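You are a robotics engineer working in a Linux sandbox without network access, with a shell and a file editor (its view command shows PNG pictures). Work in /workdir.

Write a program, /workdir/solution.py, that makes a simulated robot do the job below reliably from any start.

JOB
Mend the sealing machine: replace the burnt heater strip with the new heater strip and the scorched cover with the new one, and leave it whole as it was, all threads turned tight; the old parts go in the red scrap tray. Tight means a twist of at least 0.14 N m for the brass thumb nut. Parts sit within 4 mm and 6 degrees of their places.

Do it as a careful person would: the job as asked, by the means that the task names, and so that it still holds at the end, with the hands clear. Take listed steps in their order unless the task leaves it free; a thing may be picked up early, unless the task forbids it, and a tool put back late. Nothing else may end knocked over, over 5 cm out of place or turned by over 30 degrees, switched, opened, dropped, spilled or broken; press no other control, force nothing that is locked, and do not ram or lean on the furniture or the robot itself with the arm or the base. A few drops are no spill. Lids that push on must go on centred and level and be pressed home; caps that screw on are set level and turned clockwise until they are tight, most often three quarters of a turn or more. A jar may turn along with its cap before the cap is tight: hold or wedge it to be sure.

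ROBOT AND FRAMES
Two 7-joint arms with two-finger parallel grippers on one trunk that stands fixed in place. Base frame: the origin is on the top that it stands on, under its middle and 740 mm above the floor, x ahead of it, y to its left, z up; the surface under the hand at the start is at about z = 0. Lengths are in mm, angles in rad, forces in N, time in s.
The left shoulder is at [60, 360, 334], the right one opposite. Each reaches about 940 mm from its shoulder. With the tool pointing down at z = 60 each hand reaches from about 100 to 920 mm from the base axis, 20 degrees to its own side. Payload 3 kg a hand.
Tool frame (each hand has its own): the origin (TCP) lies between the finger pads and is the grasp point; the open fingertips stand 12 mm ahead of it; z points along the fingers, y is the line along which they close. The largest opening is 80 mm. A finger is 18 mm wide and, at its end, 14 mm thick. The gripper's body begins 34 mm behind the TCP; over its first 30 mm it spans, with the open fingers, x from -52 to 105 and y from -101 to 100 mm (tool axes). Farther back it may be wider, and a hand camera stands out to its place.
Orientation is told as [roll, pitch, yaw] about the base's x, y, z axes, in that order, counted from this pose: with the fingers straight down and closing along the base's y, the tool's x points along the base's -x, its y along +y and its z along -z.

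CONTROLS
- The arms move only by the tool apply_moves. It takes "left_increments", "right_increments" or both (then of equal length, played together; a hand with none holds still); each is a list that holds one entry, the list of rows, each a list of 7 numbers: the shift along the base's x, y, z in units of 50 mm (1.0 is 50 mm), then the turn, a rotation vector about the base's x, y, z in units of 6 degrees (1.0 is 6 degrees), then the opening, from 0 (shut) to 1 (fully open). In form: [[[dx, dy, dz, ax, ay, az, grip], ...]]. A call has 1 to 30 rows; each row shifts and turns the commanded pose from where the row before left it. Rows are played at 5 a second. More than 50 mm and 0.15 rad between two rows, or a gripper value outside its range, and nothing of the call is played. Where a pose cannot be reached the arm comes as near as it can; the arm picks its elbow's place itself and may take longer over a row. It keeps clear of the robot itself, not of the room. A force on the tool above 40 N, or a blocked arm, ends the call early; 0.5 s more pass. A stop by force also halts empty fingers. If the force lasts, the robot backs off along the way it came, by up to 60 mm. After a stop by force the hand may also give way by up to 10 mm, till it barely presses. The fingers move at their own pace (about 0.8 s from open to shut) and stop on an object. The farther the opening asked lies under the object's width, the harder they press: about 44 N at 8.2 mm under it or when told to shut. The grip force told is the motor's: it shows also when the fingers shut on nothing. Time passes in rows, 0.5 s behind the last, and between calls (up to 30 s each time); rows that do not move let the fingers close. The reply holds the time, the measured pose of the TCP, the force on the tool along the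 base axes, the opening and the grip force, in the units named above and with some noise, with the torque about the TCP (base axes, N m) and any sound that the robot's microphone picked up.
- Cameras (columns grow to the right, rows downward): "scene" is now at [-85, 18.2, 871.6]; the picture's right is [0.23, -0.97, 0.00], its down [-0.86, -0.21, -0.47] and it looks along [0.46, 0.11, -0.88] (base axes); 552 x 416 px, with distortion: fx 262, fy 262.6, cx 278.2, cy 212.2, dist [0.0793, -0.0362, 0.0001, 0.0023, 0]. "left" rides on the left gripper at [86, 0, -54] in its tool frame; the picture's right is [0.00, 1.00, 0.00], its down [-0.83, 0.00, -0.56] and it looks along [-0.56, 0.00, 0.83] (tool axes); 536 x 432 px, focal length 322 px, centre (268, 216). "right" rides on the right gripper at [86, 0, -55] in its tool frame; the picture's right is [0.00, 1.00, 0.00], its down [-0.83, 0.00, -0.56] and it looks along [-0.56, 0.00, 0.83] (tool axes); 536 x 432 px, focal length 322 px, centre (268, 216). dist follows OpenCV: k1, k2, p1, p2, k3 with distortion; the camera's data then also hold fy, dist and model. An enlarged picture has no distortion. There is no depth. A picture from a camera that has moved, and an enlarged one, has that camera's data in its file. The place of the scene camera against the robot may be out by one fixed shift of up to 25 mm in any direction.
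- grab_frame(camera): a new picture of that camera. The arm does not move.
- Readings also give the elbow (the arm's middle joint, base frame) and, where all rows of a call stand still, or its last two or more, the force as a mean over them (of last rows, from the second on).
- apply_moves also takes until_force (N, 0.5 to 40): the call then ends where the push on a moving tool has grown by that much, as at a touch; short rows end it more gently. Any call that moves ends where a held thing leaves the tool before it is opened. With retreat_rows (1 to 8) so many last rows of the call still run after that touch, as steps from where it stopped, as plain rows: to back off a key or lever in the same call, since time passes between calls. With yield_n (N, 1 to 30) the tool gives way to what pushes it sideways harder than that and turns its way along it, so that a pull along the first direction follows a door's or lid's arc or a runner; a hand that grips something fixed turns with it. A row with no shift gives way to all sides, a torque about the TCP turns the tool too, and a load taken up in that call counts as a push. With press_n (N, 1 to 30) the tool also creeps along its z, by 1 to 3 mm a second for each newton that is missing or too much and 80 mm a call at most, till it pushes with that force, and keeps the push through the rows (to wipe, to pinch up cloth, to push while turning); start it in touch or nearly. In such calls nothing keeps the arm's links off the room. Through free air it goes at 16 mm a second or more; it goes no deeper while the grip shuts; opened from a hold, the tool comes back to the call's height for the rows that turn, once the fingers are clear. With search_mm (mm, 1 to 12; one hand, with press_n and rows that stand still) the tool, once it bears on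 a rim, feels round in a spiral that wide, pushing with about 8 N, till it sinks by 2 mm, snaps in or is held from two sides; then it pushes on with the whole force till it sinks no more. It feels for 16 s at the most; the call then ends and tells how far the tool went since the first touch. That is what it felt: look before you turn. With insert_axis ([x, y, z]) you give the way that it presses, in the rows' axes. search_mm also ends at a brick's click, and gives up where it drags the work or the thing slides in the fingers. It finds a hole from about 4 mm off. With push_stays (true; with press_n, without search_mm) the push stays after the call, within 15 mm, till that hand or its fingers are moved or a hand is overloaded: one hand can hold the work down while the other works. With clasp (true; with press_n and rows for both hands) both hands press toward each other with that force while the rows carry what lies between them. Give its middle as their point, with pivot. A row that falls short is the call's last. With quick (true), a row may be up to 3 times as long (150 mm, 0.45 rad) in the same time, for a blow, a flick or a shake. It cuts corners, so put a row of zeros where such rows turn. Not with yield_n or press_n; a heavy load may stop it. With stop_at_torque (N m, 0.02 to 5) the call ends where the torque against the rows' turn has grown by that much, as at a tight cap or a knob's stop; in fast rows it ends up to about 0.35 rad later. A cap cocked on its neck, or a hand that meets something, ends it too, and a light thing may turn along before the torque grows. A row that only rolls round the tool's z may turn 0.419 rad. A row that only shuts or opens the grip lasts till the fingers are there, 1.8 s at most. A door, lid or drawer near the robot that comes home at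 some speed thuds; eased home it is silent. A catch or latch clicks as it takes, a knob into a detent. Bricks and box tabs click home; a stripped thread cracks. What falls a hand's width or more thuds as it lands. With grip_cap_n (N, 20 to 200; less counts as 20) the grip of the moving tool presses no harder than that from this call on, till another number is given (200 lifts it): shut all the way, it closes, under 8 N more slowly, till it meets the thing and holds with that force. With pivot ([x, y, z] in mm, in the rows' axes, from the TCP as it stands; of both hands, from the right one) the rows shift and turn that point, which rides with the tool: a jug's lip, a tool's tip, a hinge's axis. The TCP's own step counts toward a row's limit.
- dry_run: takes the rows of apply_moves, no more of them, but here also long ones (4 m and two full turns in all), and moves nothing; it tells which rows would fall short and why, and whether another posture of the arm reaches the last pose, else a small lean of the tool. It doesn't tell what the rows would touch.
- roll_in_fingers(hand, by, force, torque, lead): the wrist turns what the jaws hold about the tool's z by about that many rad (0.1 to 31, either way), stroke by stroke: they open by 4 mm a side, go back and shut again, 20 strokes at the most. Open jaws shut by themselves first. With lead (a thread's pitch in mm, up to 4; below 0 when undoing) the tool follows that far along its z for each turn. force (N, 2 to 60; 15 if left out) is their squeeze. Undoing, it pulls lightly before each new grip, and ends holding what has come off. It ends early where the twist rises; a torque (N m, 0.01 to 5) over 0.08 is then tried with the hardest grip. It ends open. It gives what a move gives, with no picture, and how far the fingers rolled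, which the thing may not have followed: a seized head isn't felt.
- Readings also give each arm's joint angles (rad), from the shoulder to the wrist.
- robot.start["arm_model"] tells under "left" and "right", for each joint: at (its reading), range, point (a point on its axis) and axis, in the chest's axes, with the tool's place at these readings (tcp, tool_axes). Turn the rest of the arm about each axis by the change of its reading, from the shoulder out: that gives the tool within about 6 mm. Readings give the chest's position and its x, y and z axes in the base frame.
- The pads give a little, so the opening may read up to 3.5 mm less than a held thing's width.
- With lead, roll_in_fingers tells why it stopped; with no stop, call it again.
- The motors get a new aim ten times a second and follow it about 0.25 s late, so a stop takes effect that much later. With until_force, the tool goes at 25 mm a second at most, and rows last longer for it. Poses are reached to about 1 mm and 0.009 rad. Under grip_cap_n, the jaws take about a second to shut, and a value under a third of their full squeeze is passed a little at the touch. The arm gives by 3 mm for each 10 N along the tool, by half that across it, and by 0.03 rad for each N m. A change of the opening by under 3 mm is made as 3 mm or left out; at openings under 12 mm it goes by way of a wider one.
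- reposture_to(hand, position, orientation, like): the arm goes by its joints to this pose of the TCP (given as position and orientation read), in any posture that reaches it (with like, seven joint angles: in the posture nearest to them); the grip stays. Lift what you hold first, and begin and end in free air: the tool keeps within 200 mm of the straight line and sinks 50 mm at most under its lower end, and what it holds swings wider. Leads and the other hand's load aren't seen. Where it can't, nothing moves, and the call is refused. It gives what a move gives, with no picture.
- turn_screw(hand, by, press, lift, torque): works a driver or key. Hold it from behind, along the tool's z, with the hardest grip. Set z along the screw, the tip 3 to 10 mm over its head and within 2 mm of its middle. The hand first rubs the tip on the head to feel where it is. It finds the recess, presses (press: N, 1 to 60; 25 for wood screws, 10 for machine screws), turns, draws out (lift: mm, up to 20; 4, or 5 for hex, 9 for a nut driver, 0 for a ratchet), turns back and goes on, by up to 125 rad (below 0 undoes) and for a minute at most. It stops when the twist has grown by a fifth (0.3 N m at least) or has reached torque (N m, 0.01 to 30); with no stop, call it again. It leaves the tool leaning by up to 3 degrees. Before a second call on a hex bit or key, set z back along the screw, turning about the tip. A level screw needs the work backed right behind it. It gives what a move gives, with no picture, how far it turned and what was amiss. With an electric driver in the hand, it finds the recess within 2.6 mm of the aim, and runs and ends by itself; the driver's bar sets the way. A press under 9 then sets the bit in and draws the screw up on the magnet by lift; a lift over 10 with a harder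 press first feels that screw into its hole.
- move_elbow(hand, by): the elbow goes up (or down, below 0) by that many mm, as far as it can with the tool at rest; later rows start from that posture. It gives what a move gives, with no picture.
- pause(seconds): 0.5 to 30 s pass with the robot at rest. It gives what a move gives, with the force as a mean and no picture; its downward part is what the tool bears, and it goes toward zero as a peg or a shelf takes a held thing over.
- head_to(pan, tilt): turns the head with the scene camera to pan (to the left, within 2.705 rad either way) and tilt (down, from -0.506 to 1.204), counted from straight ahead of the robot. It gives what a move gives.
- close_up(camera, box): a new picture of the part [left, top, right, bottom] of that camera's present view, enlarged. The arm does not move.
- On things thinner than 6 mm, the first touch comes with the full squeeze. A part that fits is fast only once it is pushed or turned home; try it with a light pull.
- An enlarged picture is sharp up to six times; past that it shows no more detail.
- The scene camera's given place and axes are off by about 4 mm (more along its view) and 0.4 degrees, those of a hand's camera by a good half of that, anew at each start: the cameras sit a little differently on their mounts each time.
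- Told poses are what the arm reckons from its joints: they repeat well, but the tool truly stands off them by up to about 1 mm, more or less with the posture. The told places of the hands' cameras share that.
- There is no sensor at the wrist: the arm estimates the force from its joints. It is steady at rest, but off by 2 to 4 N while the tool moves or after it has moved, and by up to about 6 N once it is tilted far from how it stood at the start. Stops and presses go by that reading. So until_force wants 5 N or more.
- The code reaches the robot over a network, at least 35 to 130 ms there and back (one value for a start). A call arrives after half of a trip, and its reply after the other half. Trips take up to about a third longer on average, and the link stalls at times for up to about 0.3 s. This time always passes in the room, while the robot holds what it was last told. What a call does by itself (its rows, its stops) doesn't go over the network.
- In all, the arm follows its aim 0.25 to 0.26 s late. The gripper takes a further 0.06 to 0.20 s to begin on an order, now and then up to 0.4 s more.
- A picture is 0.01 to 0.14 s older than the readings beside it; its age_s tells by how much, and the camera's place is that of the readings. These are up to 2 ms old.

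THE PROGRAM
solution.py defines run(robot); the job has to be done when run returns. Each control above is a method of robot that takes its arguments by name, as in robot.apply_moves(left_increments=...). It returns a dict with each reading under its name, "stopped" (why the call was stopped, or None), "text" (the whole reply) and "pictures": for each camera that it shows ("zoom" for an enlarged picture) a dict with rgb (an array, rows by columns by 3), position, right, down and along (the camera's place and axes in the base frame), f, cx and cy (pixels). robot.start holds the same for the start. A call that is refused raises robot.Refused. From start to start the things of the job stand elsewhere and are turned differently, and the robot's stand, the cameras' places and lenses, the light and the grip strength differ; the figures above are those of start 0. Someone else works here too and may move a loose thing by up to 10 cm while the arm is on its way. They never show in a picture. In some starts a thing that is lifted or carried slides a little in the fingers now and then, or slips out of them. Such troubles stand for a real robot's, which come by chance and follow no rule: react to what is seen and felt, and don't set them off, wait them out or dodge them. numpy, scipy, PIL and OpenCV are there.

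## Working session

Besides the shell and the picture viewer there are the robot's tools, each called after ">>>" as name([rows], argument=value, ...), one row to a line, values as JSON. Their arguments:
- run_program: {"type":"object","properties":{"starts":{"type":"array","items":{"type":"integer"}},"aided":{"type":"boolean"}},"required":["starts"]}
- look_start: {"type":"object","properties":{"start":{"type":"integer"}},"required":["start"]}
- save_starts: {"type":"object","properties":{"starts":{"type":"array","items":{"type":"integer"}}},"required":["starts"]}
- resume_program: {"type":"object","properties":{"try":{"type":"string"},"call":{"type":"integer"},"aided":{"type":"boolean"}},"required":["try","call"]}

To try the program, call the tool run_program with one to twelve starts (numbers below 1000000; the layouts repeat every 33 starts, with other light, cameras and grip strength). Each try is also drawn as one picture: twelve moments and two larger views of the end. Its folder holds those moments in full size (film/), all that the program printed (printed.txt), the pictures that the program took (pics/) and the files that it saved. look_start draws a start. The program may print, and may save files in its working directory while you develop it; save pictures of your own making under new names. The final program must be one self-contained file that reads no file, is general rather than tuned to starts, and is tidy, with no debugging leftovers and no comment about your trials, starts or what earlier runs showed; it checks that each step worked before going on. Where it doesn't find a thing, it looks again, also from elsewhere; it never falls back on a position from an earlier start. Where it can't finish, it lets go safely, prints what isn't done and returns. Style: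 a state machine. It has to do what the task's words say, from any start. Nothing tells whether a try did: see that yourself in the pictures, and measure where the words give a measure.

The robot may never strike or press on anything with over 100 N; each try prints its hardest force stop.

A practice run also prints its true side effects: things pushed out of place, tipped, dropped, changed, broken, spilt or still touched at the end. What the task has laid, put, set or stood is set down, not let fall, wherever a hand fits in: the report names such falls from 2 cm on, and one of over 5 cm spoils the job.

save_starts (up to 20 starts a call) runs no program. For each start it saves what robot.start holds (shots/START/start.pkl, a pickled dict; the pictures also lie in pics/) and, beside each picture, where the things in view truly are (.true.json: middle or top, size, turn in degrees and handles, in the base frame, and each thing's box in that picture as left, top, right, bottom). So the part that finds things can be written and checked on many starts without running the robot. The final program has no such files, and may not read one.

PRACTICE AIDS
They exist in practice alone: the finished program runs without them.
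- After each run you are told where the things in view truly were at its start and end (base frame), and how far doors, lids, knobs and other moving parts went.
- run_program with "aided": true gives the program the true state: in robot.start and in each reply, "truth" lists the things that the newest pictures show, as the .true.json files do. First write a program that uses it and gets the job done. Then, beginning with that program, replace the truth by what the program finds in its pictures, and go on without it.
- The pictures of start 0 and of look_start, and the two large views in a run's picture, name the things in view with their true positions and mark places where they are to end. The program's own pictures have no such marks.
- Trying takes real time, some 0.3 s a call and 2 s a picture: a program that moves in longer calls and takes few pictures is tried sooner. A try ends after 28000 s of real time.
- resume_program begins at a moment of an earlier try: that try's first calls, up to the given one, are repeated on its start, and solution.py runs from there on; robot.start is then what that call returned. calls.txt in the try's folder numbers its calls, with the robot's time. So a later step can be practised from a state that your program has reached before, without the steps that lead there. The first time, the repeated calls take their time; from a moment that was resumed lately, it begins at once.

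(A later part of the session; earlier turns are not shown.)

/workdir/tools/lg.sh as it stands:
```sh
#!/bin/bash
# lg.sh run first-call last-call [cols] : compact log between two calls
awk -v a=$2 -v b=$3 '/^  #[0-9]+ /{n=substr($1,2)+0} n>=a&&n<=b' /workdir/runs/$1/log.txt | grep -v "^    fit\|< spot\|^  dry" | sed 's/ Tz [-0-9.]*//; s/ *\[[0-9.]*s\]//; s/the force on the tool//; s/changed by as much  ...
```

```bash
cd /workdir; cat src/g_handling.py
```

```text
# ------------------------------------------------------------------------------------------------ taking and putting

HIGH_HOVER, LOW_HOVER = 85.0, 32.0
# Where one hand passes a part to the other.
MEETING = flat(340, 0, 400)
# The moves (x, y, z and yaw) by which a part may be dragged, the shortest first.
DRAGS = sorted(itertools.product(range(-150, 151, 25), range(-200, 201, 25), (0,), range(-80, 81, 20)),
               key=lambda drag: np.linalg.norm(np.multiply(drag, (1, 1, 1, 1.5))))[1:]
# A part's pose and lie, and the tool's pose in the part's frame.
Grasp = namedtuple("Grasp", "pose lie tool")


def tool_in(hold):
    """The tool's pose in a part's frame."""
    return tool_at(-hold.along, 0, hold.height, 0, hold.lean)


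def approach(grasp):
    return raised(grasp, HIGH_HOVER), backed(grasp, LOW_HOVER), grasp


def righting_tips(part):
    """How a part is tipped when it is set down, so that it falls a quarter turn nearer to upright; the surest first."""
    if part in NUTS:
        return [pitched(tip) for tip in ((), (-65, -55), (-75, -68), (65, 55))[part.lie] + (0,)]
    return [rolled(tip) for tip in ((), (-30, -24), (), (30, 24))[part.lie] + (0,)]


class Handler(Looker):
    """What both hands can do with any part. attempts counts the tries at a grasp since the last one that held."""

    attempts = 0

    def seat_for(self, hand, part):
        """A part's seat, turned so that the hand that brings it has its camera toward its own arm."""
        return self.room.seat(part) @ flat(yaw=180 if hand is self.left else 0)

    def hands_for(self, part):
        return (self.left, self.right) if part in SPARES else (self.right,)

    def turns(self, hand, part):
        """The poses and lies that are the same to a part, each with a cost: the camera is best toward the own arm."""
        pose = self.at[part]
        if part.round:
            square = heading(self.at[SEALER]) - 90 - heading(pose)
            ways = {yaw: pose @ flat(yaw=square + yaw) for yaw in range(-170, 181, 10)}
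            return [(way, part.lie, abs(yaw) / 45 + abs(roll_of(way)) // 8) for yaw, way in ways.items()]
        return [(way, lie, abs(wrap(heading(way) - hand.bearing(way))) / 20)
                for way, lie in ((pose, part.lie), (pose @ flat(yaw=180), -part.lie))]

    def pinches(self, hand, part):
        """All ways to hold a part, each with a cost. Where the part leans aside, the tool need not lean with it.

        A fallen nut can be righted only from about its best lean.
        """
        leeway = 3 if part in NUTS and part.lie else 7
        for pose, lie, cost in self.turns(hand, part):
            along, height, best_lean, _, _, side = part.shapes[lie].hold
            leans = [lean for lean in range(best_lean - 48, max(best_lean, 38) + 1, 8) if lean > min(best_lean, -4) - 8]
            shifts = (0,) if part in NUTS else (0, 8, -8, -20, 25, -50, 50, -75)
            skews = {0, -10, 10, -round(roll_of(pose), -1)}
            for lean, shift, skew in itertools.product(leans, shifts, skews):
                tool = flat(z=side / 2) @ rolled(skew) @ tool_at(-along - shift, 0, height - side / 2, 0, lean)
                yield cost + abs(lean - best_lean) / leeway + abs(shift) / 25 + abs(skew) / 4, Grasp(pose, lie, tool)

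    def grasps(self, hand, part, bound_for):
        """Ways to hold a part that leave room for the hand, here and where the part is bound for; the best first."""
        opened, shut = (skin(fingers(opening), 5) for opening in (part.hold.opening, part.hold.width + 2))
        for _, (pose, lie, tool) in sorted(self.pinches(hand, part), key=lambda pinch: pinch[0]):
            depth = part.hold.side - max(moved(tool, shut[s * shut[:, 1] > 0])[:, 2].min() for s in SIDES)
            tools = np.array([raised(tool, rise) for rise in np.arange(0, max(depth - 2, 0.1), 0.5)])
            room = np.minimum(gaps(np.r_[opened, shut], pose @ tools, self.room.things(part)),
                              gaps(opened, tools, [(part.shapes[lie].solids, np.eye(4))]))
            for free in tools[room > 1][:1] if depth > 2 else ():
                if self.room.admits(hand, [place @ free for place in (pose, *bound_for)]):
                    yield Grasp(pose, lie, free)

    def hover(self, part, skip):
        """Bring a hand over a part, passing by so many ways to hold it. Returns the tool's pose in the part's frame.

        A grasp in which the part can go straight to its seat comes first. With no grasp at all, it returns None.
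        """
        seatable = part in (FRAME, *SPARES) and not part.lie
        for to_seat, hand in itertools.product((True, False) if seatable else (False,), self.hands_for(part)):
            grasps = list(itertools.islice(self.grasps(hand, part, [self.seat_for(hand, part)] * to_seat), 24))
            for pose, lie, tool in grasps[skip:] + grasps[:skip]:
                self.use(hand)
                high, *lower = approach(pose @ tool)
                if self.can_go(high, then=lower, opening=part.hold.opening):
                    part.assume(lie)
                    self.at[part] = pose
                    hand.raise_elbow()
                    return tool
        return None

    def presses(self, hand, part, opening):
        """Tool poses with both fingertips on a part's back and over its base, one behind the other; roomiest first."""
        pose, tips = self.at[part], skin(fingers(opening), 5)
        _, y, z = np.array([point for point in skin(part.solids, 3) if abs(point[0]) < 70]).T
        back, base = y[z > z.max() - 1], y[z < z.min() + 1]
        right, left = max(back.min(), base.min()), min(back.max(), base.max())
        spots = [(0, 0)] if part in NUTS else [(along, across) for along in (0, 25, -25, 50, -50, 90, -90)
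                                               for across in (left - 4, right + 4, left + 3, right - 3)
                                               if abs(along) < part.length / 2 - 30]
        turns = range(0, 360, 20) if part in NUTS else (90, -90)
        presses = [backed(tool_at(*moved(pose, (*spot, z.max())), heading(pose) + turn, lean), FINGERTIP)
                   for lean, spot, turn in itertools.product((0, 10, -10, 20, -20), spots, turns)]
        room = gaps(tips, presses, self.room.things(part))
        return [presses[i] for i in np.argsort(room < 4, kind="stable")
                if room[i] > 1.5 and self.room.admits(hand, [presses[i]])][:8]

    def drags(self, hand, part):
        """Ways for a part past all things to where the hand can take it, each as the moves from where it lies."""
        pose, (along, height, lean, opening, _, _) = self.at[part], part.hold
        about, things = flat(*pose[:2, 3]), self.room.things(part) + self.room.bounds()
        outline, tips = skin([part.bulk]) + (0, 0, 4), skin(fingers(opening + 12))
        least = min(gaps(outline, [pose], things)[0], 3) - 0.5
        for drag in DRAGS:
            moves = np.array([about @ flat(*np.multiply(drag, share)) @ inv(about) for share in np.linspace(0, 1, 9)])
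            if gaps(outline, moves @ pose, things).min() > least:
                goal = moves[-1] @ level(pose, moved(pose, part.bulk.corners)[:, 2].min())
                tools = [goal @ flat(yaw=turn) @ tool_at(-along, 0, max(height, 17), 0, tip)
                         for turn in (0, 180) for tip in {0, lean}]
                if any(gaps(tips, [tool], things)[0] > 1
                       and self.room.admits(hand, [tool @ flat(y=side) for side in both(12)])
                       and self.room.route(hand, raised(tool, HIGH_HOVER), [tool]) for tool in tools):
                    yield moves

    def dislodge(self, part):
        """Drag a loose part out to where there is room for the hand, pressing lightly on its back."""
        opening = 0 if part in NUTS else 45
        for hand in () if self.room.seated(part) else self.hands_for(part)[::-1]:
            self.use(hand)
            presses = self.presses(hand, part, opening)
            for moves, press in itertools.product(itertools.islice(self.drags(hand, part), 5 * bool(presses)), presses):
                if self.can_go(raised(press, 45), then=moves @ press, opening=opening):
                    if self.spot(part) > 4:
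                        return
                    hand.creep(raised(press, -6), 14, 6)
                    if abs(hand.pose[2, 3] - press[2, 3]) > 2.5:
                        raise Lost(part, self.at[part], "is not felt where it was seen")
                    hand.follow(hand.trace([hand.aim] * 2 + [*moves @ hand.aim], 4, 2), press_n=7)
                    hand.release(45)
                    self.attempts = 0
                    raise Lost(part, moves[-1] @ self.at.pop(part), "has been dragged out")
        raise Setback(f"no hand can get at the {part.name}")

    def close_in(self, part, grasp):
        """From the hover, bring the open fingers round a part, watching that it stays. Tells whether they are."""
        hand, watched = self.hand, SEALER if part in STRIPS and self.room.seated(part) else part
        if self.spot(watched) > 12:
            return False
        hand.move(backed(self.at[part] @ grasp, LOW_HOVER))
        if self.spot(watched) > 8:
            return False
        goal = self.at[part] @ grasp
        hand.settle(backed(goal, LOW_HOVER), [(0, 0, 0), (0, 40, 0)], 0.6, 3)
        start = hand.aim
        hand.creep(backed(start, -LOW_HOVER))
        if (inv(goal) @ hand.pose)[2, 3] > -2.5 and self.spot(watched) < 3:
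            return True
        hand.move(backed(start, 20))
        return False

    def close_on(self, part):
        """Shut the fingers on a part. Tells whether they have it; one that lay on its side may read any width."""
        hand = self.hand
        hand.grip(0)
        if hand.read("width") < EMPTY or (abs(hand.read("width") - part.hold.width) > 2.2 and part.lie % 2 == 0):
            hand.grip(part.hold.opening)
            return False
        hand.take_up(part, self.at.pop(part))
        return True

    def lift(self, part, pull):
        """Get hold of a part and pull it up with no more than that force. Tells whether it came; if not it is left."""
        for _ in range(6):
            self.attempts += 1
            grasp = self.hover(part, 2 * max(self.attempts - 2, 0))
            if grasp is None:
                self.dislodge(part)
            elif self.close_in(part, grasp):
                if self.close_on(part):
                    break
                self.hand.move(backed(self.hand.aim, HIGH_HOVER))
        else:
            raise Lost(part, self.at[part], "is not caught by the fingers")
        hand, start, self.attempts = self.hand, self.hand.aim, 0
        free = off_the_feet(part, hand.pose @ hand.held) @ raised(start, 24)
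        if hand.move(free, pace=min(pull / 9, 1.5), until_force=pull):
            hand.move(start, pace=2.5, until_force=8)
            self.let_go()
            return False
        hand.move(raised(hand.aim, 10))
        self.look()
        return True

    def take(self, part, pull=12.0):
        if self.hand.load is not part and not self.lift(part, pull):
            raise Setback(f"the {part.name} does not come free")

    def let_go(self, place=None):
        """Open the fingers and draw back. The load stays at the place, or else as it was held."""
        hand, part = self.hand, self.hand.load
        self.at[part] = hand.pose @ hand.held if place is None else place
        hand.grip_nothing(part.hold.opening)
        hand.move(backed(hand.aim, 20), pace=10)
        hand.move(raised(hand.aim, HIGH_HOVER - 20))

    def lower_onto(self, place, above, tolerance=0.35, slow=30.0):
        """Lower the load from that far above a place till it touches. Returns how far it then is above the place."""
        hand = self.hand
        goal, half = place @ inv(hand.held), hand.load.length / 2
        hand.settle(raised(goal, above), moved(hand.held, [(-half, 0, 0), (half, 0, 0)]), tolerance)
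        hand.creep(raised(hand.aim, goal[2, 3] - hand.pose[2, 3] - 3), slow, 6)
        if hand.pose[2, 3] - goal[2, 3] > 1.5:
            self.look()
        return (hand.pose @ hand.held - place)[2, 3]

    def landing(self, place, tip):
        """The load's pose when, tipped so, it or the opened fingers touch the floor of a place."""
        hand, load = self.hand, corners_of(self.hand.load.solids)
        pose = place @ tip @ flat(z=-load[:, 2].mean())
        points = np.r_[load, moved(inv(hand.held), corners_of(fingers(hand.load.hold.opening)))]
        return raised(pose, place[2, 3] - moved(pose, points)[:, 2].min())

    def put(self, places, tips=(np.eye(4),), holds=()):
        """Set the load down on the first of the places that the hand can get to, if possible in the holds too.

        Returns how it was tipped, or None if there is no such place.
        """
        hand, part = self.hand, self.hand.load
        doubt = 16 if part.lie else 5
        for tip, wanted, place in itertools.product(tips, (holds, ()) if holds else [()], places):
            goal = self.landing(place, tip) @ inv(hand.held)
            retakes = [pose for hold in wanted for pose in approach(place @ tool_in(hold))[::2]]
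            if self.can_go(raised(goal, 25 + doubt + part.length / 14), then=[goal, *retakes]):
                break
        else:
            return None
        self.look()
        if self.lower_onto(self.landing(place, tip), 15 + doubt, 1.5, 4 + doubt) > doubt:
            hand.move(raised(hand.aim, 25), pace=10)
            raise Setback(f"the {part.name} does not come to lie")
        hand.move(raised(hand.aim, 1.5))
        self.let_go(place)
        return tip

    def lay_down(self):
        """Lay the load where it can wait and be taken well, and as nearly upright as can be."""
        part = self.hand.load
        tip = self.put(self.room.rests(part), righting_tips(part), {part.hold, part.shapes[0].hold})
        if tip is None:
            raise Setback(f"there is no room for the {part.name}")
        if tilt(tip) > 1 or part.lie % 2:
            raise Lost(part, self.at[part], "has been tipped over")
        self.spot(part)

    def turn_over(self):
        """Pass a load that is upside down to the other hand, which takes it from the other side."""
        giver, taker, part = self.hand, self.idle, self.hand.load
        along, height, _, opening, width, _ = part.shapes[0].hold
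        self.go(MEETING @ rolled(-90 * giver.sign) @ inv(giver.held))
        self.go_aside(taker)
        self.look()
        upright = giver.pose @ giver.held @ part.frame
        beside_giver = (inv(upright) @ giver.pose)[0, 3] - 42
        grasp = upright @ tool_at(min(-along, beside_giver), 0, height + 3 * (part is FRAME), 0, 30)
        if self.room.travel(taker, backed(grasp, 70), [grasp], opening):
            taker.creep(grasp)
            taker.grip(0)
            if abs(taker.read("width") - width) < 2.2:
                part.assume(0)
                taker.take_up(part, upright)
                self.hand = taker
            self.idle.grip_nothing(FULL_OPENING)
            self.idle.move(backed(self.idle.aim, 70), pace=10)
        self.go_aside(self.idle, to_rest=True)
        self.look()
```

```bash
cd /workdir; cat src/h_job.py
```

```text
# ------------------------------------------------------------------------------------------------------------ the job

RUNNING_GRIP, STROKE_OPENING = 15.2, 29.0
TIGHT_TWIST = 0.14
OVERLOOK = {"left": tool_at(330, 460, 320, 0, 30), "right": tool_at(230, 40, 355, 0, 20)}
# Shifts along and across the finger pads, tried in turn where a part does not go onto its seat.
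AIMS_OFF = ((0, 0), (0, 0), (1.4, 0), (-1.4, 0), (0, 1.2), (0, -1.2), (2.8, 0), (-2.8, 0))


class Mechanic(Handler):
    """What is done to the sealer's parts."""

    def overlook(self, hand):
        """Take a hand to where it sees its side of the table; its camera is measured the first time."""
        self.use(hand)
        for shift in (0, -50, 50):
            self.go(flat(shift, shift / 2) @ OVERLOOK[hand.side], opening=FULL_OPENING)
            if hand.mount is not None or hand.calibrate():
                return
        raise Setback(f"the {hand.side} camera does not make out the fingers")

    def tray_places(self, part):
        """Places in the scrap tray with room for a part and the fingers: the cover on the left, the strip on the right.

        Those a little above the floor come last; they are for where the hand would meet the sealer.
        """
        rows = (25, 33, 15, -33) if part is OLD_COVER else (-32, -38, -24, -16, 20, 30, 38)
        play, beside = 143 - part.length / 2, part.hold.opening / 2 + 14
        outline = skin([block(both(part.length / 2), both(beside), (0, 5))])
        places = [self.at[TRAY] @ flat(x * play, y, TRAY_FLOOR + rise)
                  for rise, y, x in itertools.product((0, 9), rows, (0, 0.5, -0.5, 1, -1))]
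        return list(itertools.compress(places, gaps(outline, places, self.room.things(TRAY, part)) > 1))

    def look_into_tray(self):
        """See where the scrap tray stands, and what should lie in it."""
        self.use(self.right)
        if not self.look_at(self.at[TRAY] @ flat(-25), 310):
            raise Setback("the right hand does not get over the scrap tray")
        view = self.look()
        for part in [TRAY, *filter(self.room.in_tray, SCRAP)]:
            self.spot(part, view)

    def scrapped(self, part):
        """Whether a part lies in the scrap tray, and leaves room there for the strip if that is still to come."""
        return self.room.in_tray(part) and (self.room.in_tray(OLD_STRIP) or bool(self.tray_places(OLD_STRIP)))

    def scrap(self, part):
        if self.hand.load:
            self.look_into_tray()
        if not self.scrapped(part):
            self.take(part)
            if self.put(self.tray_places(part)) is None:
                self.lay_down()
            else:
                self.at[part] = level(self.at[part], TRAY_FLOOR)
        self.look_into_tray()
        if not self.scrapped(part):
            raise Setback(f"the {part.name} is not in the tray")

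    def fit_on(self, part, above, slack):
        """Carry a part to its seat on the sealer, and lower it till it bears there. Tells whether it does."""
        hand, beside = self.hand, flat(*self.at[SEALER][:2, 1] * 25, above + 22)
        for aim_off in AIMS_OFF:
            goal = self.seat_for(hand, part) @ inv(hand.held)
            if not self.can_go(beside @ goal, then=[goal]):
                break
            hand.raise_elbow()
            if self.spot(SEALER) > 8:
                continue
            place = self.seat_for(hand, part) @ flat(*aim_off)
            hand.move(beside @ place @ inv(hand.held))
            if self.lower_onto(place, above) < slack:
                self.let_go(place)
                return True
            hand.move(raised(hand.aim, above + 10), pace=4)
        return False

    def put_on(self, part, above, slack):
        """Bring a part onto its seat. One that does not go there as it is held is laid down, to be taken anew."""
        if not self.room.seated(part):
            self.take(part)
            if part.lie == UPSIDE_DOWN:
                self.turn_over()
            if part.lie or not self.fit_on(part, above, slack):
                self.lay_down()
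            else:
                self.spot(part)
        if not self.room.seated(part):
            raise Setback(f"the {part.name} does not lie on its seat")

    def over_stud(self, nut):
        """Bring the right hand over a nut's stud. Returns the yaws between which it can roll there."""
        self.use(self.right)
        hand, seat = self.right, self.room.seat(nut)
        toward_left_arm = self.left.bearing(seat) + 180
        middle = toward_left_arm if nut is LEFT_NUT else heading(seat) - 20
        low, high = (tool_at(*seat[:2, 3], seat[2, 3] + above, middle) for above in (nut.hold.height, 46))
        self.go(high, then=[low], opening=nut.hold.opening)
        hand.raise_elbow()
        free = [min(hand.reaches([pose @ flat(yaw=-side * yaw) for yaw in range(0, 101, 5)]) for pose in (low, high))
                for side in SIDES]
        ends = [middle + side * (5 * count - 15) for side, count in zip(SIDES, free)]
        if ends[1] - ends[0] < 30:
            raise Setback(f"there is no room to turn the {nut.name}")
        return ends

    def sight_stud(self, nut, ends):
        """Look at a nut's end of the sealer from two sides, to know just where the stud is and the nut, if it is on."""
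        hand, views, close_ups = self.right, [], []
        middle, half = np.mean(ends), min(np.ptp(ends) / 2, 40)
        for yaw in (middle - half, middle + half):
            hand.move(tool_at(*hand.aim[:3, 3], yaw))
            views.append(self.look())
            if not hand.load:
                u, v = views[-1].pixels(moved(self.room.seat(nut), (0, 0, 9)))
                close_ups.append(self.look([int(u - 80), int(v - 64), int(u + 80), int(v + 65)]))
        sealer = self.match(views, SEALER, self.at[SEALER])
        if sealer.support < 0.5:
            raise Lost(SEALER, self.at[SEALER], "is not seen where it was left")
        self.room.note(SEALER, sealer.pose)
        if close_ups:
            seen = max((fit(close_ups, nut.solids, raised(self.room.seat(nut), rise), (1, 1, 0, 0, 0, 0),
                            loose=(0, 0, 0.7, 0, 0, 0)) for rise in np.linspace(0, THREAD_LENGTH, 5)),
                       key=lambda seen: seen.support)
            if seen.support < 0.4:
                raise Lost(nut, self.at[nut], "is not seen on its stud")
            self.at[nut] = seen.pose

    def get_round(self, nut):
        """Bring the open fingers round a nut on its stud. Returns the degrees that they can roll there."""
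        hand = self.right
        ends = self.over_stud(nut)
        self.sight_stud(nut, ends)
        grasp = tool_at(*moved(self.at[nut], (0, 0, nut.hold.height)), np.mean(ends))
        hand.settle(raised(grasp, 22), [(0, 0, 0)], 0.3)
        hand.creep(raised(hand.aim, -22), 0)
        if hand.pose[2, 3] - grasp[2, 3] > 2.5:
            raise Setback(f"the fingers do not get round the {nut.name}")
        return np.ptp(ends)

    def gap_under(self, nut):
        return self.at[nut][2, 3] - self.room.seat(nut)[2, 3]

    def spin(self, nut, turns, sweep_, grip=RUNNING_GRIP):
        """Turn a nut on (or off, below 0) in strokes of sweep_ degrees about the hand's present yaw."""
        hand = self.right
        strokes = int(np.ceil(360 * abs(turns) / sweep_))
        stroke = 360 * turns / strokes
        hand.play(hand.rolled(-stroke / 2, STROKE_OPENING))
        for _ in range(strokes):
            start, forth, gap = hand.aim, hand.rolled(stroke, grip), self.gap_under(nut)
            rise = np.clip(gap - THREAD_PITCH * stroke / 360, 0, THREAD_LENGTH) - gap
            back = [pose for pose, _ in reversed(forth)] + [start, raised(start, rise)]
            if hand.play([(start, grip), *forth, forth[-1], *((pose, STROKE_OPENING) for pose in back)]):
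                hand.grip(STROKE_OPENING)
                raise Setback(f"the hand was stopped while turning the {nut.name}")
            self.at[nut] = raised(self.at[nut], rise)
        hand.play(hand.rolled(stroke / 2, STROKE_OPENING))

    def unscrew(self, nut):
        hand, sweep_ = self.right, self.get_round(nut)
        for turns in (max((THREAD_LENGTH - self.gap_under(nut)) / THREAD_PITCH + 0.25, 0.5), 1.0, 1.0, 2.0):
            self.spin(nut, -0.5, sweep_, grip=0)
            self.spin(nut, -turns, sweep_)
            start = hand.aim
            if not self.close_on(nut):
                raise Setback(f"the {nut.name} is not between the fingers")
            if not hand.feel(14, 1.0, 8):
                hand.move(raised(hand.aim, 14))
                return
            hand.grip_nothing(STROKE_OPENING)
            self.at[nut] = start @ hand.held
            hand.move(start)
        raise Setback(f"the {nut.name} does not come off")

    def nut_off(self, nut):
        if self.room.seated(nut):
            self.unscrew(nut)
        if not self.room.parked(nut):
            self.take(nut)
            self.lay_down()

    def start_nut(self, nut):
        """Set the nut in the hand on its stud and run it down. Tells whether it went on.

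        A nut that is upside down sinks deeper before it bears, and takes no thread.
        """
        hand = self.right
        for aim_off in AIMS_OFF:
            if nut.lie or tilt(pitched(180) @ hand.held) > 8:
                break
            ends = self.over_stud(nut)
            self.sight_stud(nut, ends)
            place = flat(*moved(self.room.seat(nut), (0, 0, THREAD_LENGTH)), np.mean(ends)) @ flat(*aim_off)
            above = self.lower_onto(place, 13, 0.25)
            if above < -2.2:
                nut.assume(UPSIDE_DOWN)
            elif above < 2.5:
                hand.grip_nothing(STROKE_OPENING)
                self.at[nut] = place
                hand.move(tool_at(*hand.aim[:2, 3], place[2, 3] + nut.hold.height + 0.5, np.mean(ends)))
                self.spin(nut, THREAD_LENGTH / THREAD_PITCH + 0.25, np.ptp(ends))
                hand.move(raised(hand.aim, 30), pace=10)
                return True
            hand.move(raised(hand.aim, 18), pace=4)
        return False

    def nut_on(self, nut):
        """Bring a nut onto its stud. One that does not go there as it is held is laid down, to be taken anew."""
        if not self.room.seated(nut):
            self.take(nut)
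            if not self.start_nut(nut):
                self.lay_down()
                raise Setback(f"the {nut.name} does not go onto its stud")

    def bears_twist(self, sweep_):
        """Turn the nut on in the hardest grip. It is tight once its corners force the fingers apart under twist.

        The stroke ends there, since past a corner the squeeze would turn it back.
        """
        hand, middle = self.right, self.right.aim
        hand.play(hand.rolled(-sweep_ / 2, STROKE_OPENING))
        slack, widths, twist, tight = hand.twist(), [], 0.0, False
        hand.grip(0)
        while not tight and len(widths) < sweep_ // 4:
            hand.play(hand.rolled(4, 0) * 2)
            widths.append(hand.read("width"))
            twist = max(twist, hand.read("torque")[2] - slack)
            tight = twist > TIGHT_TWIST and widths[-1] > min(widths) + 0.5
        hand.grip(STROKE_OPENING)
        hand.move(middle)
        return tight

    def tighten(self, nut):
        """Turn a nut on till it is seen down on the strip and felt tight. Tells whether it got so.

        One that does not is taken off again, and from then on held to be upside down.
        """
        if not self.room.seated(nut):
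            return False
        for _ in range(4):
            sweep_, gap = self.get_round(nut), self.gap_under(nut)
            tight = gap < 1.5 and self.bears_twist(min(sweep_, 80))
            if not tight:
                self.spin(nut, max(gap / THREAD_PITCH, 0) + 0.5, sweep_)
            self.right.move(raised(self.right.aim, 30), pace=10)
            if tight:
                return True
        self.unscrew(nut)
        nut.assume(UPSIDE_DOWN)
        return False

    def press_frame(self):
        """Press on the frame's rails, harder and harder. Tells whether it was heard to click home."""
        self.use(self.right)
        hand, rails = self.right, self.room.seat(FRAME) @ tool_at(0, 0, 20)
        self.go(raised(rails, 25), then=[raised(rails, 2)], opening=29)
        hand.settle(raised(rails, 10), [(0, 0, 0)], 0.6, 3)
        hand.feel(-14)
        hand.heard = ""
        for force in (12, 19, 24, 29):
            if "snap" not in hand.heard:
                hand.follow([hand.aim] * 8, press_n=force)
        hand.release(70)
        return "snap" in hand.heard


class Job(Mechanic):
    """The state machine. Each state is a method that returns the next state's name.

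    After a setback the arms regroup, and the state begins anew and skips what is already done. Where a thing has been
    lost, the state retrieve comes first. step is the last of the regular states that was begun.
    """

    def __init__(self, robot):
        super().__init__(robot)
        self.state = self.step = STEPS[0]
        self.loss = None

    def find_sealer(self):
        for hand in (self.right, self.left):
            hand.move(raised(hand.aim, max(350 - hand.aim[2, 3], 0)), opening=FULL_OPENING)
        self.overlook(self.right)
        self.find(WHOLE_SEALER, flat(250, 100, 0, 90))
        self.at[SEALER] = self.at.pop(WHOLE_SEALER)
        for part in AS_FOUND:
            self.at[part] = self.room.seat(part)
        return "find_leaflet"

    def find_leaflet(self):
        sealer, views = self.at[SEALER], [self.look()]
        self.go(tool_at(*sealer[:2, 3] + (0, 20), 380))
        views.append(self.look())
        seen = max((fit(views, LEAFLET, sealer @ flat(x, y), (22, 14, 0, 0, 0, 9), self.room.things())
                    for x in (-20, 20, 60) for y in range(-370, -210, 25)), key=lambda seen: seen.merit)
        sure = seen.support > 0.7 and seen.spread[:2].max() < 3
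        self.room.leaflet = ([LEAFLET_ROOM], seen.pose) if sure else ([BEHIND_SEALER], sealer)
        return "find_tray"

    def find_tray(self):
        beside = flat(*self.at[SEALER][:2, 3] + (30, -290))
        self.look_at(beside, 400)
        self.find(TRAY, beside)
        return "frame_off"

    def frame_off(self):
        if not self.room.parked(FRAME):
            self.take(FRAME, pull=32)
            self.lay_down()
        return "old_cover_out"

    def old_cover_out(self):
        self.scrap(OLD_COVER)
        return "right_nut_off"

    def right_nut_off(self):
        self.nut_off(RIGHT_NUT)
        return "left_nut_off"

    def left_nut_off(self):
        self.nut_off(LEFT_NUT)
        return "old_strip_out"

    def old_strip_out(self):
        self.scrap(OLD_STRIP)
        return "find_spares"

    def find_spares(self):
        self.overlook(self.left)
        self.find(NEW_STRIP, flat(300, 420, RESTS))
        self.find(NEW_COVER, flat(300, 480, TRAY_FLOOR))
        self.at[SPARES_TRAY] = self.at[NEW_STRIP] @ inv(SPARE_RESTS[NEW_STRIP])
        return "new_strip_on"

    def new_strip_on(self):
        self.put_on(NEW_STRIP, 23, 2.5)
        return "left_nut_on"

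    def left_nut_on(self):
        self.nut_on(LEFT_NUT)
        return "left_nut_tight"

    def left_nut_tight(self):
        return "right_nut_on" if self.tighten(LEFT_NUT) else "left_nut_on"

    def right_nut_on(self):
        self.nut_on(RIGHT_NUT)
        return "right_nut_tight"

    def right_nut_tight(self):
        return "new_cover_on" if self.tighten(RIGHT_NUT) else "right_nut_on"

    def new_cover_on(self):
        self.put_on(NEW_COVER, 19, 2.5)
        return "frame_on"

    def frame_on(self):
        self.put_on(FRAME, 20, 3.5)
        return "frame_home"

    def frame_home(self):
        if self.room.seated(FRAME) and (self.press_frame() or not self.lift(FRAME, pull=7)):
            return "inspect"
        return "frame_on"

    def inspect(self):
        self.look_into_tray()
        for part in SCRAP:
            if not self.room.in_tray(part):
                self.scrap(part)
        self.look_at(self.at[SEALER] @ flat(0, 30, DECK), 260)
        view = self.look()
        for part in (SEALER, FRAME):
            self.spot(part, view)
        return "hands_clear" if self.room.seated(FRAME) else "frame_on"

    def hands_clear(self):
        self.go(ASIDE["right"], opening=FULL_OPENING)
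        return "done"

    def retrieve(self):
        hand = self.hand
        hand.move(raised(hand.aim, max(min(50, 200 - hand.aim[2, 3]), 0)), pace=10)
        self.seek(self.loss.part, self.loss.near)
        return "regroup"

    def regroup(self):
        self.go_aside(self.idle, to_rest=True)
        self.go_aside(self.hand)
        return self.step

    def give_up(self):
        """Set down what is held, lift the hand away, and tell what is left to do."""
        hand = self.hand
        try:
            if hand.load:
                hand.creep(raised(hand.aim, -hand.aim[2, 3]), 10)
                self.let_go()
            hand.move(raised(hand.aim, max(200 - hand.aim[2, 3], 0)), pace=15, until_force=15)
        except (Setback, hand.robot.Refused) as trouble:
            print(f"While letting go: {trouble}.")
        print("Not done:", ", ".join(step.replace("_", " ") for step in STEPS[STEPS.index(self.step):]))

    def work(self):
        visits = Counter()
        while self.state != "done":
            self.step = self.state if self.state in STEPS else self.step
            visits[self.step, self.state] += 1
            if visits[self.step, self.state] > MOST_VISITS:
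                return self.give_up()
            try:
                self.state = getattr(self, self.state)()
            except Lost as loss:
                print(f"{self.state}: {loss}.")
                self.state, self.loss = "retrieve", loss
            except (Setback, self.hand.robot.Refused) as trouble:
                print(f"{self.state}: {trouble}.")
                self.state = "regroup" if self.state in STEPS else self.state
        print("The sealer is mended.")


STEPS = ("find_sealer", "find_leaflet", "find_tray", "frame_off", "old_cover_out", "right_nut_off", "left_nut_off",
         "old_strip_out", "find_spares", "new_strip_on", "left_nut_on", "left_nut_tight", "right_nut_on",
         "right_nut_tight", "new_cover_on", "frame_on", "frame_home", "inspect", "hands_clear")
MOST_VISITS = 10


def run(robot):
    Job(robot).work()
```

View /tmp/m1.png

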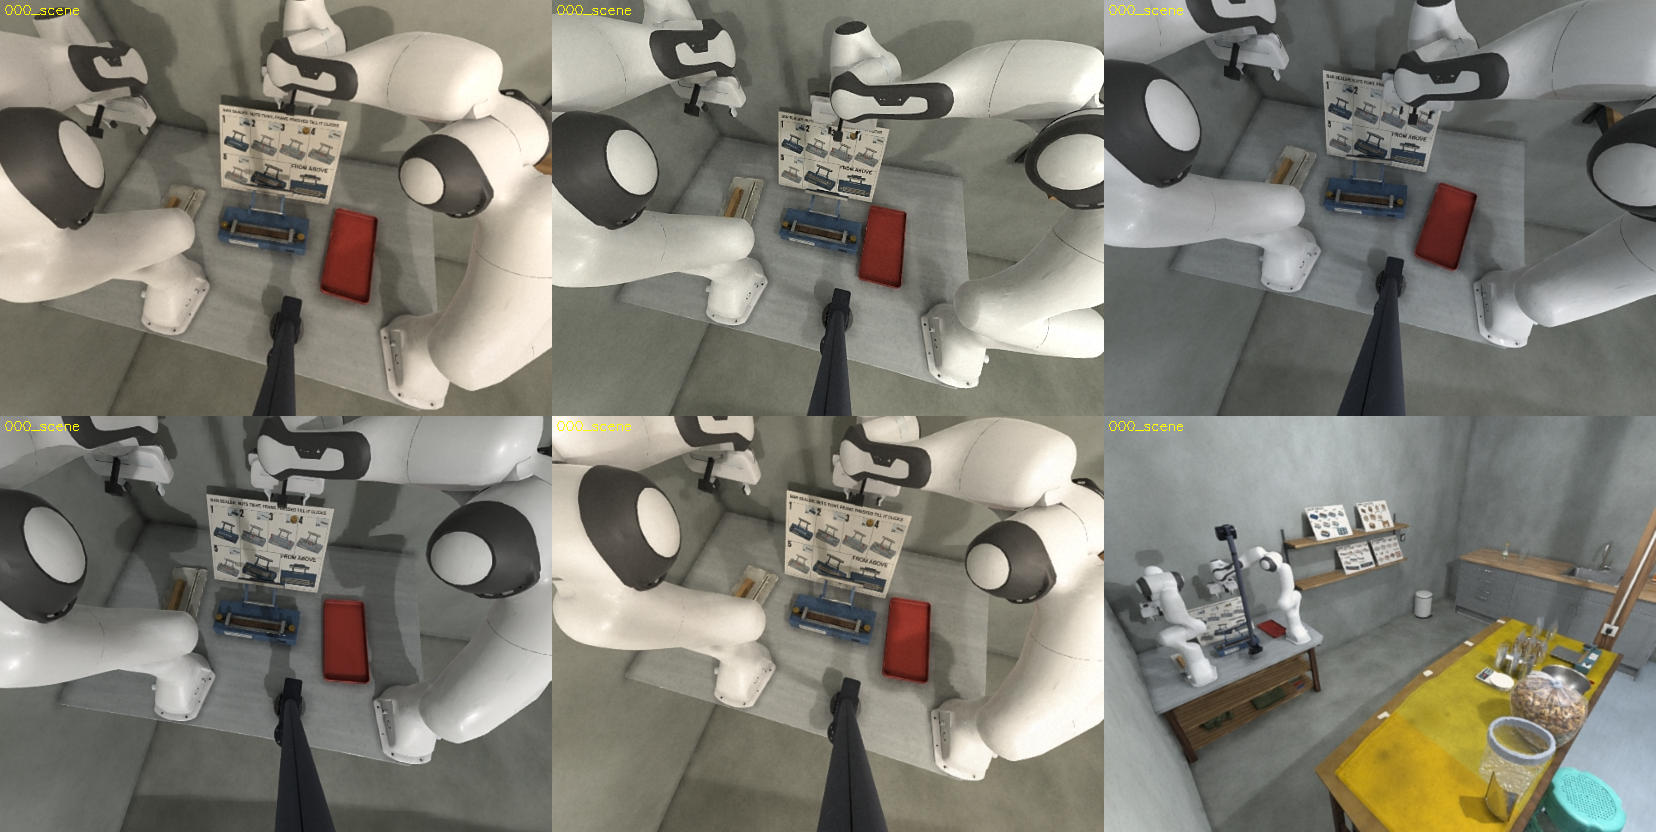

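View /tmp/m2.png

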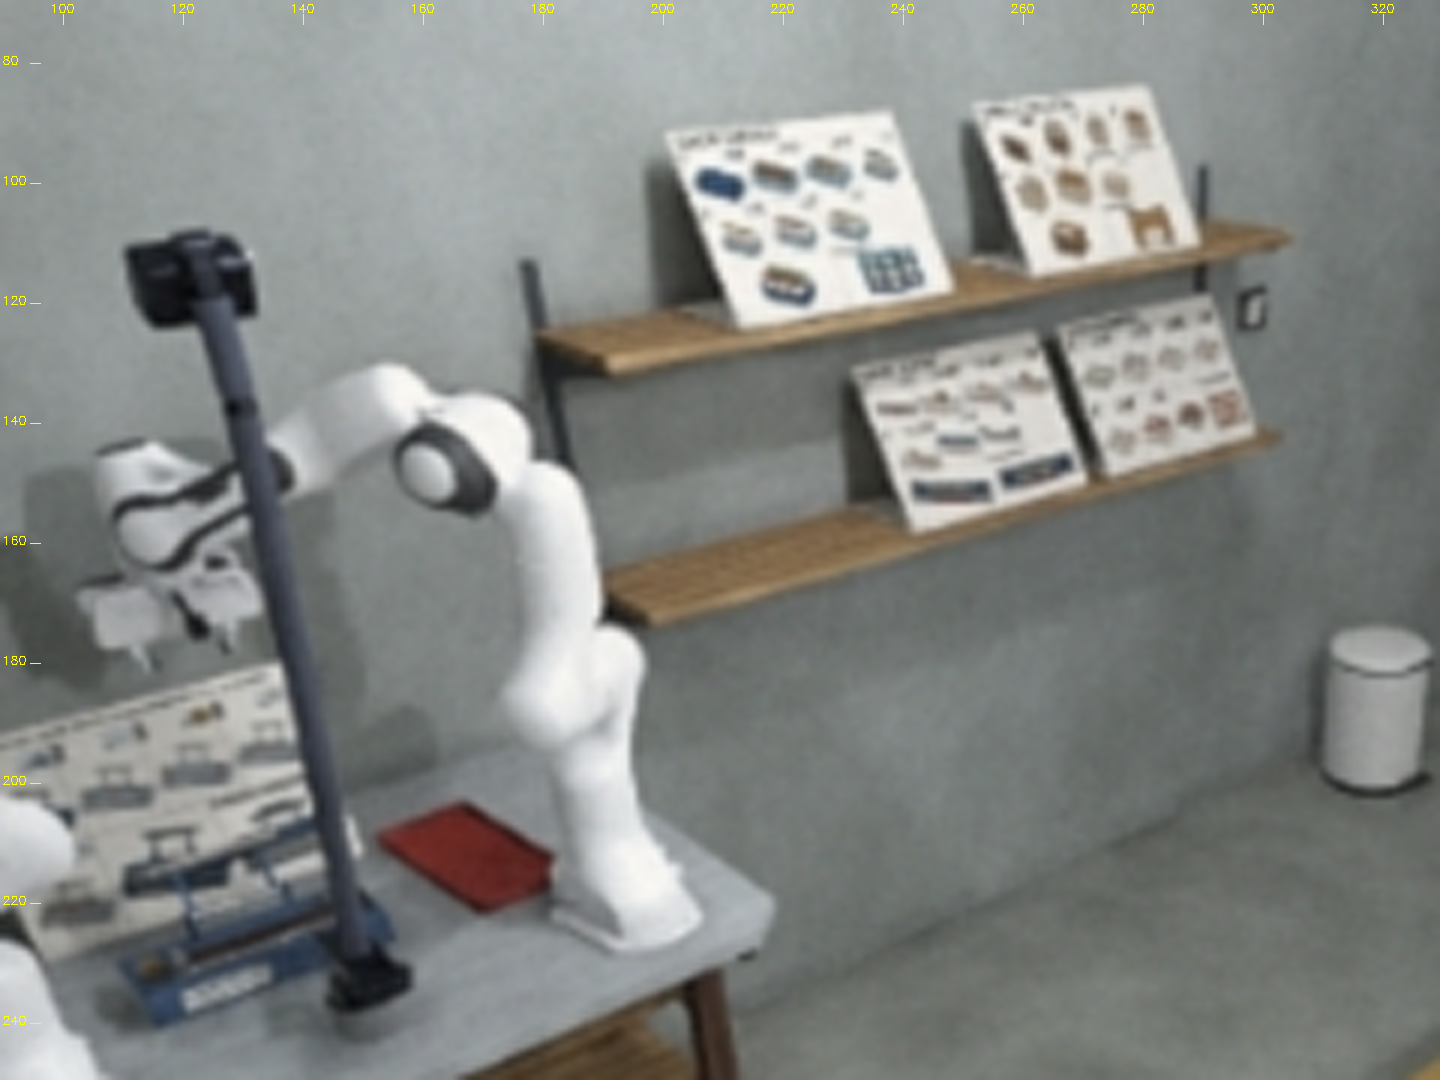

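```bash
cd /workdir; bash tools/lg.sh 044_start263 852 922 200 | head -120; cat runs/044_start263/printed.txt | tail -12
```

```text
#854 1686.1 R apply n22 [369.7, -26.7, 399.9] [-0.3  0.2 90. ] F [-2.3, -0.3, 0.4] w 56.0 q [ 0.9 -0.4 -0.8]   
#855 1687.7 R apply n2 [369.8, -26.7, 399.8] [-0.3  0.2 89.9] F [-2.0, -0.4, 0.6] w 45.2 q [ 0.9 -0.4 -0.8]   
#856 1688.7 R apply n2 [369.7, -26.6, 399.7] [-0.3  0.2 89.9] F [-2.1, -0.3, 0.6] w 45.2 q [ 0.9 -0.4 -0.8]   
#857 1689.5 R apply n1 [369.7, -26.6, 399.7] [-0.3  0.2 89.9] F [-2.0, -0.4, 0.6] w 45.2 q [ 0.9 -0.4 -0.8]   
< route left   -> z420 (520.0 440.0 420.0 | 180.0 0.0 180.00)
#859 1691.4 L apply n6 [520.1, 439.5, 419.9] [0.  0.1 0. ] F [0.1, 1.6, 0.9] w 80.0 q [ 0.9 -0.9  0.2]   
#860 1694.1 L repos n0 [519.7, 439.7, 419.5] [ 0.   0.1 -0.2] F [-0.9, 2.2, 0.3] w 80.0 q [-0.2  0.1 -0.2]   
HOLD clip frame pic 155 (2.0 -0.0 -0.3 | -0.0 2.1 -0.05) TE [15.3 10.6 26.6] 2.06 tilt 96
< route left   -> z419 (359.9 53.4 399.5 | -89.9 -0.0 152.06)
#863 1700.5 L apply n23 [359.5, 53.4, 400.6] [-28.1   0.2 -89.8] F [1.8, 1.1, -0.8] w 64.0 q [ 0.3  0.  -0.8]   
#864 1707.0 L apply n30 [329.3, -7.5, 399.9] [-28.1   0.1 -89.8] F [2.0, 1.4, -0.9] w 64.0 q [ 0.4  0.1 -0.7] {'until_force': 8.0}  
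#865 1708.5 L apply n4 [328.3, -9.6, 399.9] [-28.1   0.1 -89.8] F [1.9, 1.7, -0.9] w 64.0 q [ 0.4  0.1 -0.7] {'until_force': 8.0}  
#866 1710.3 L apply n2 [328.2, -9.6, 399.9] [-28.1   0.2 -89.7] F [1.8, 0.9, -0.9] w 45.4 q [ 0.4  0.1 -0.7]   
#867 1711.7 R apply n2 [369.8, -26.6, 400.0] [-0.3  0.3 89.9] F [-2.0, 0.3, 0.2] w 80.0 q [ 0.9 -0.4 -0.8]   
#868 1714.0 R apply n8 [369.5, -96.6, 399.6] [-0.3  0.3 89.9] F [-0.7, -0.5, 1.5] w 80.0 q [ 0.8 -0.5 -0.7]   
< route right   -> z400 (400.0 -250.0 350.0 | 180.0 0.0 180.00)
#870 1718.6 R apply n19 [402.4, -250.5, 349.8] [-0.2 -0.4  0.1] F [-1.1, -0.2, -0.1] w 80.0 q [0.2 0.1 0.2]   
#871 1719.5 R repos n0 [400.4, -250.3, 350.0] [-0.2  0.1  0.1] F [0.2, -0.8, -0.1] w 80.0 q [0.3 0.  0.3]   
HOLD clip frame pic 156 (-1.5 -0.3 0.2 | -0.0 2.0 -0.36) TE [ 14.6 -13.2  25.2] 0.02 tilt 96
< turn_over  -> None
< route left   -> z399 (168.4 70.0 110.7 | 180.0 -28.2 90.55)
#874 1725.8 L apply n23 [169.8, 68.3, 110.2] [-89.4  28.1   0.2] F [-1.8, 3.5, 0.9] w 45.4 q [ 0.7  0.6 -0.1]   
#876 1727.9 L apply n2 [170.7, 69.3, 109.7] [-89.9  28.6   0.3] F [-2.0, 3.0, 1.2] w 45.4 q [ 0.7  0.6 -0.1]   
#877 1729.3 L apply n4 [196.3, 68.8, 87.3] [-89.9  28.6   0.3] F [0.0, 2.8, 1.8] w 45.4 q [ 0.7  0.5 -0.1]   
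#878 1730.7 L apply n4 [194.1, 70.1, 88.2] [-89.9  28.6   0.3] F [0.0, 2.5, 2.1] w 45.4 q [ 0.7  0.5 -0.1]   
#879 1732.1 L apply n4 [194.4, 71.1, 88.5] [-89.7  28.5  -0.1] F [-0.4, 1.9, 2.3] w 45.4 q [ 0.6  0.5 -0.1]   
#880 1733.5 L apply n4 [193.5, 70.1, 88.0] [-89.7  28.5  -0.1] F [-0.9, 1.6, 2.7] w 45.4 q [ 0.6  0.5 -0.1]   
#881 1734.9 L apply n4 [194.4, 71.2, 88.7] [-90.2  28.5  -0.1] F [0.0, 1.2, 1.8] w 45.4 q [ 0.6  0.5 -0.1]   
#882 1736.3 L apply n4 [194.5, 70.4, 88.2] [-89.9  28.8   0. ] F [-0.6, 2.2, 2.4] w 45.4 q [ 0.7  0.5 -0.1]   
#883 1741.7 L apply n30 [194.3, 70.8, 73.6] [-89.8  28.9  -0. ] F [-1.6, 2.8, 3.1] w 45.4 q [ 0.7  0.5 -0.1] {'until_force': 6} stopped in row 24 (left hand):  
< lower_onto   -> 5.74
#885 1744.8 L apply n9 [194.3, 70.8, 104.0] [-89.8  28.8   0. ] F [0.6, 2.4, 0.4] w 45.4 q [ 0.6  0.6 -0.1]   
< route left   -> z152 (169.1 70.7 109.4 | -180.0 -27.2 89.92)
#887 1747.2 L apply n8 [168.1, 70.4, 109.3] [-90.1  27.1   0.2] F [1.6, 2.5, 3.1] w 45.4 q [ 0.7  0.6 -0.1]   
HOLD clip frame pic 159 (-0.7 0.4 2.3 | -0.0 -3.9 0.32) TE [ -0.8 -13.8   5.2] 0.03 tilt 6
#889 1749.5 L apply n2 [169.4, 69.0, 108.1] [-90.6  30.9   0.1] F [0.1, 1.4, 2.1] w 45.4 q [ 0.7  0.6 -0.1]   
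#890 1750.9 L apply n4 [194.4, 69.3, 86.0] [-90.5  31.    0. ] F [0.4, 4.3, 0.4] w 45.4 q [ 0.7  0.5 -0.1]   
#891 1752.3 L apply n4 [194.4, 69.7, 86.0] [-90.5  31.    0. ] F [0.5, 4.4, 0.8] w 45.4 q [ 0.7  0.5 -0.1]   
#892 1753.7 L apply n4 [194.4, 69.8, 86.3] [-90.   30.9   0. ] F [0.5, 3.6, 0.4] w 45.4 q [ 0.6  0.5 -0.1]   
#893 1755.1 L apply n4 [194.3, 69.8, 86.0] [-90.5  31.4  -0. ] F [-0.3, 4.0, 1.4] w 45.4 q [ 0.7  0.5 -0.1]   
#894 1756.5 L apply n4 [195.1, 69.6, 85.9] [-90.5  31.4  -0. ] F [0.8, 3.5, 1.6] w 45.4 q [ 0.7  0.5 -0.1]   
#895 1757.9 L apply n4 [194.1, 70.0, 86.3] [-90.   30.9   0. ] F [1.5, 2.1, 1.9] w 45.4 q [ 0.6  0.5 -0.1]   
#896 1762.8 L apply n30 [194.8, 69.6, 73.4] [-90.   30.9   0.1] F [-0.6, 1.1, 2.3] w 45.4 q [ 0.7  0.5 -0. ] {'until_force': 6} stopped in row 21 (left hand):  
HOLD clip frame pic 160 (-2.9 -0.1 -1.2 | 0.0 1.4 0.04) TE [ -0.2 -10.9   6.2] 0.19 tilt 6
< lower_onto   -> 6.2
#898 1765.9 L apply n9 [193.9, 69.0, 103.3] [-90.   30.9   0. ] F [-1.9, 2.1, 0.8] w 45.4 q [ 0.6  0.6 -0.1]   
   (153 None)
< route left   -> z141 (519.9 -355.8 59.5 | 180.0 -29.7 -90.26)
#900 1773.0 L apply n30 [520.3, -356.6, 66.9] [89.7 29.9 -0.3] F [0.8, 2.2, 0.1] w 45.4 q [ 0.5  1.  -3.6]   
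#901 1774.0 L apply n2 [519.2, -356.6, 60.3] [89.8 29.9 -0.1] F [0.0, 3.2, -1.0] w 45.4 q [ 0.5  1.  -3.6]   
#903 1776.2 L apply n4 [519.4, -355.8, 35.5] [89.8 30.4 -0.1] F [-0.4, 1.7, -0.1] w 45.4 q [ 0.5  1.  -3.6]   
#904 1777.6 L apply n4 [519.5, -354.6, 34.8] [89.8 30.4 -0.1] F [0.7, 2.1, 0.1] w 45.4 q [ 0.5  1.  -3.6]   
#905 1782.1 L apply n20 [519.6, -354.3, 15.9] [89.9 30.4  0.1] F [0.9, 0.8, 1.3] w 45.4 q [ 0.5  1.  -3.6] {'until_force': 6} stopped in row 20 (left hand):  
< lower_onto     -> 0.98
#906 1783.1 L apply n2 [519.5, -354.3, 16.3] [89.8 30.3 -0. ] F [0.8, 1.3, 0.2] w 45.4 q [ 0.5  1.  -3.6]   
#907 1784.5 L apply n2 [519.6, -354.3, 17.3] [89.8 30.3 -0. ] F [0.2, 1.6, -0.2] w 64.4 q [ 0.5  1.  -3.6]   
#908 1785.7 L apply n3 [520.4, -344.2, 34.7] [89.9 30.3 -0.1] F [0.8, 1.9, -0.5] w 64.4 q [ 0.5  1.  -3.6]   
#909 1786.9 L apply n3 [519.7, -344.0, 99.5] [89.9 30.3  0. ] F [3.8, -0.1, -0.5] w 64.4 q [ 0.4  1.  -3.5]   
< lay_down  -> None
PRINT frame_on: the clip frame does not lie on its seat.
== STATE regroup call 910 t 1786.9
< route right   -> z350 (400.0 -250.0 350.0 | 180.0 0.0 180.00)
#912 1789.3 R apply n6 [400.1, -250.0, 350.0] [-0.2  0.1  0.1] F [-0.2, -0.3, -0.3] w 80.0 q [0.3 0.  0.3]   
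#913 1790.1 R repos n0 [400.1, -250.0, 350.0] [-0.2  0.1  0.1] F [-0.1, -0.3, -0.3] w 80.0 q [0.3 0.  0.3]   
< route left   -> z420 (520.0 440.0 420.0 | 180.0 0.0 180.00)
#917 1796.8 L apply n30 [493.7, 74.1, 270.8] [108.6  28.2   0.3] F [0.7, 1.3, 0.8] w 80.0 q [-1.2  1.7 -3.2]  stopped in row 28 (left hand): the arm was blocked; the commanded pose is now the measured
PRINT regroup: the left hand was stopped on its way.
== STATE regroup call 917 t 1796.8
< route right   -> z350 (400.0 -250.0 350.0 | 180.0 0.0 180.00)
#919 1798.8 R apply n6 [400.0, -249.9, 350.0] [-0.2  0.1  0.1] F [-0.4, -0.3, 0.3] w 80.0 q [0.3 0.  0.3]   
#920 1799.6 R repos n0 [400.0, -249.9, 350.0] [-0.2  0.1  0.1] F [-0.4, -0.2, 0.3] w 80.0 q [0.3 0.  0.3]   
< route left   -> z420 (520.0 440.0 420.0 | 180.0 0.0 180.00)
#922 1801.1 L apply n30 [493.8, 73.2, 271.3] [109.1  28.3   0.3] F [0.7, 1.1, 1.0] w 80.0 q [-1.2  1.7 -3.2]  stopped in row 4 (left hand): the arm was blocked; the commanded pose is now the measured 
PRINT regroup: the left hand was stopped on its way.
== STATE regroup call 922 t 1801.1
< route right   -> z350 (400.0 -250.0 350.0 | 180.0 0.0 180.00)
  File "solution.py", line 1960, in run
    try: job.work()
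         ~~~~~~~~^^
  File "solution.py", line 1858, in work
    print(f"{self.state}: {trouble}.")
    ~~~~~^^^^^^^^^^^^^^^^^^^^^^^^^^^^^
  File "solution.py", line 1999, in print
    if _msgs[a[0]] == 4 and 'Error' not in a[0]: raise SystemError('repeats')
                                                 ^^^^^^^^^^^^^^^^^^^^^^^^^^^^
SystemError: repeats

t 1878.1
```

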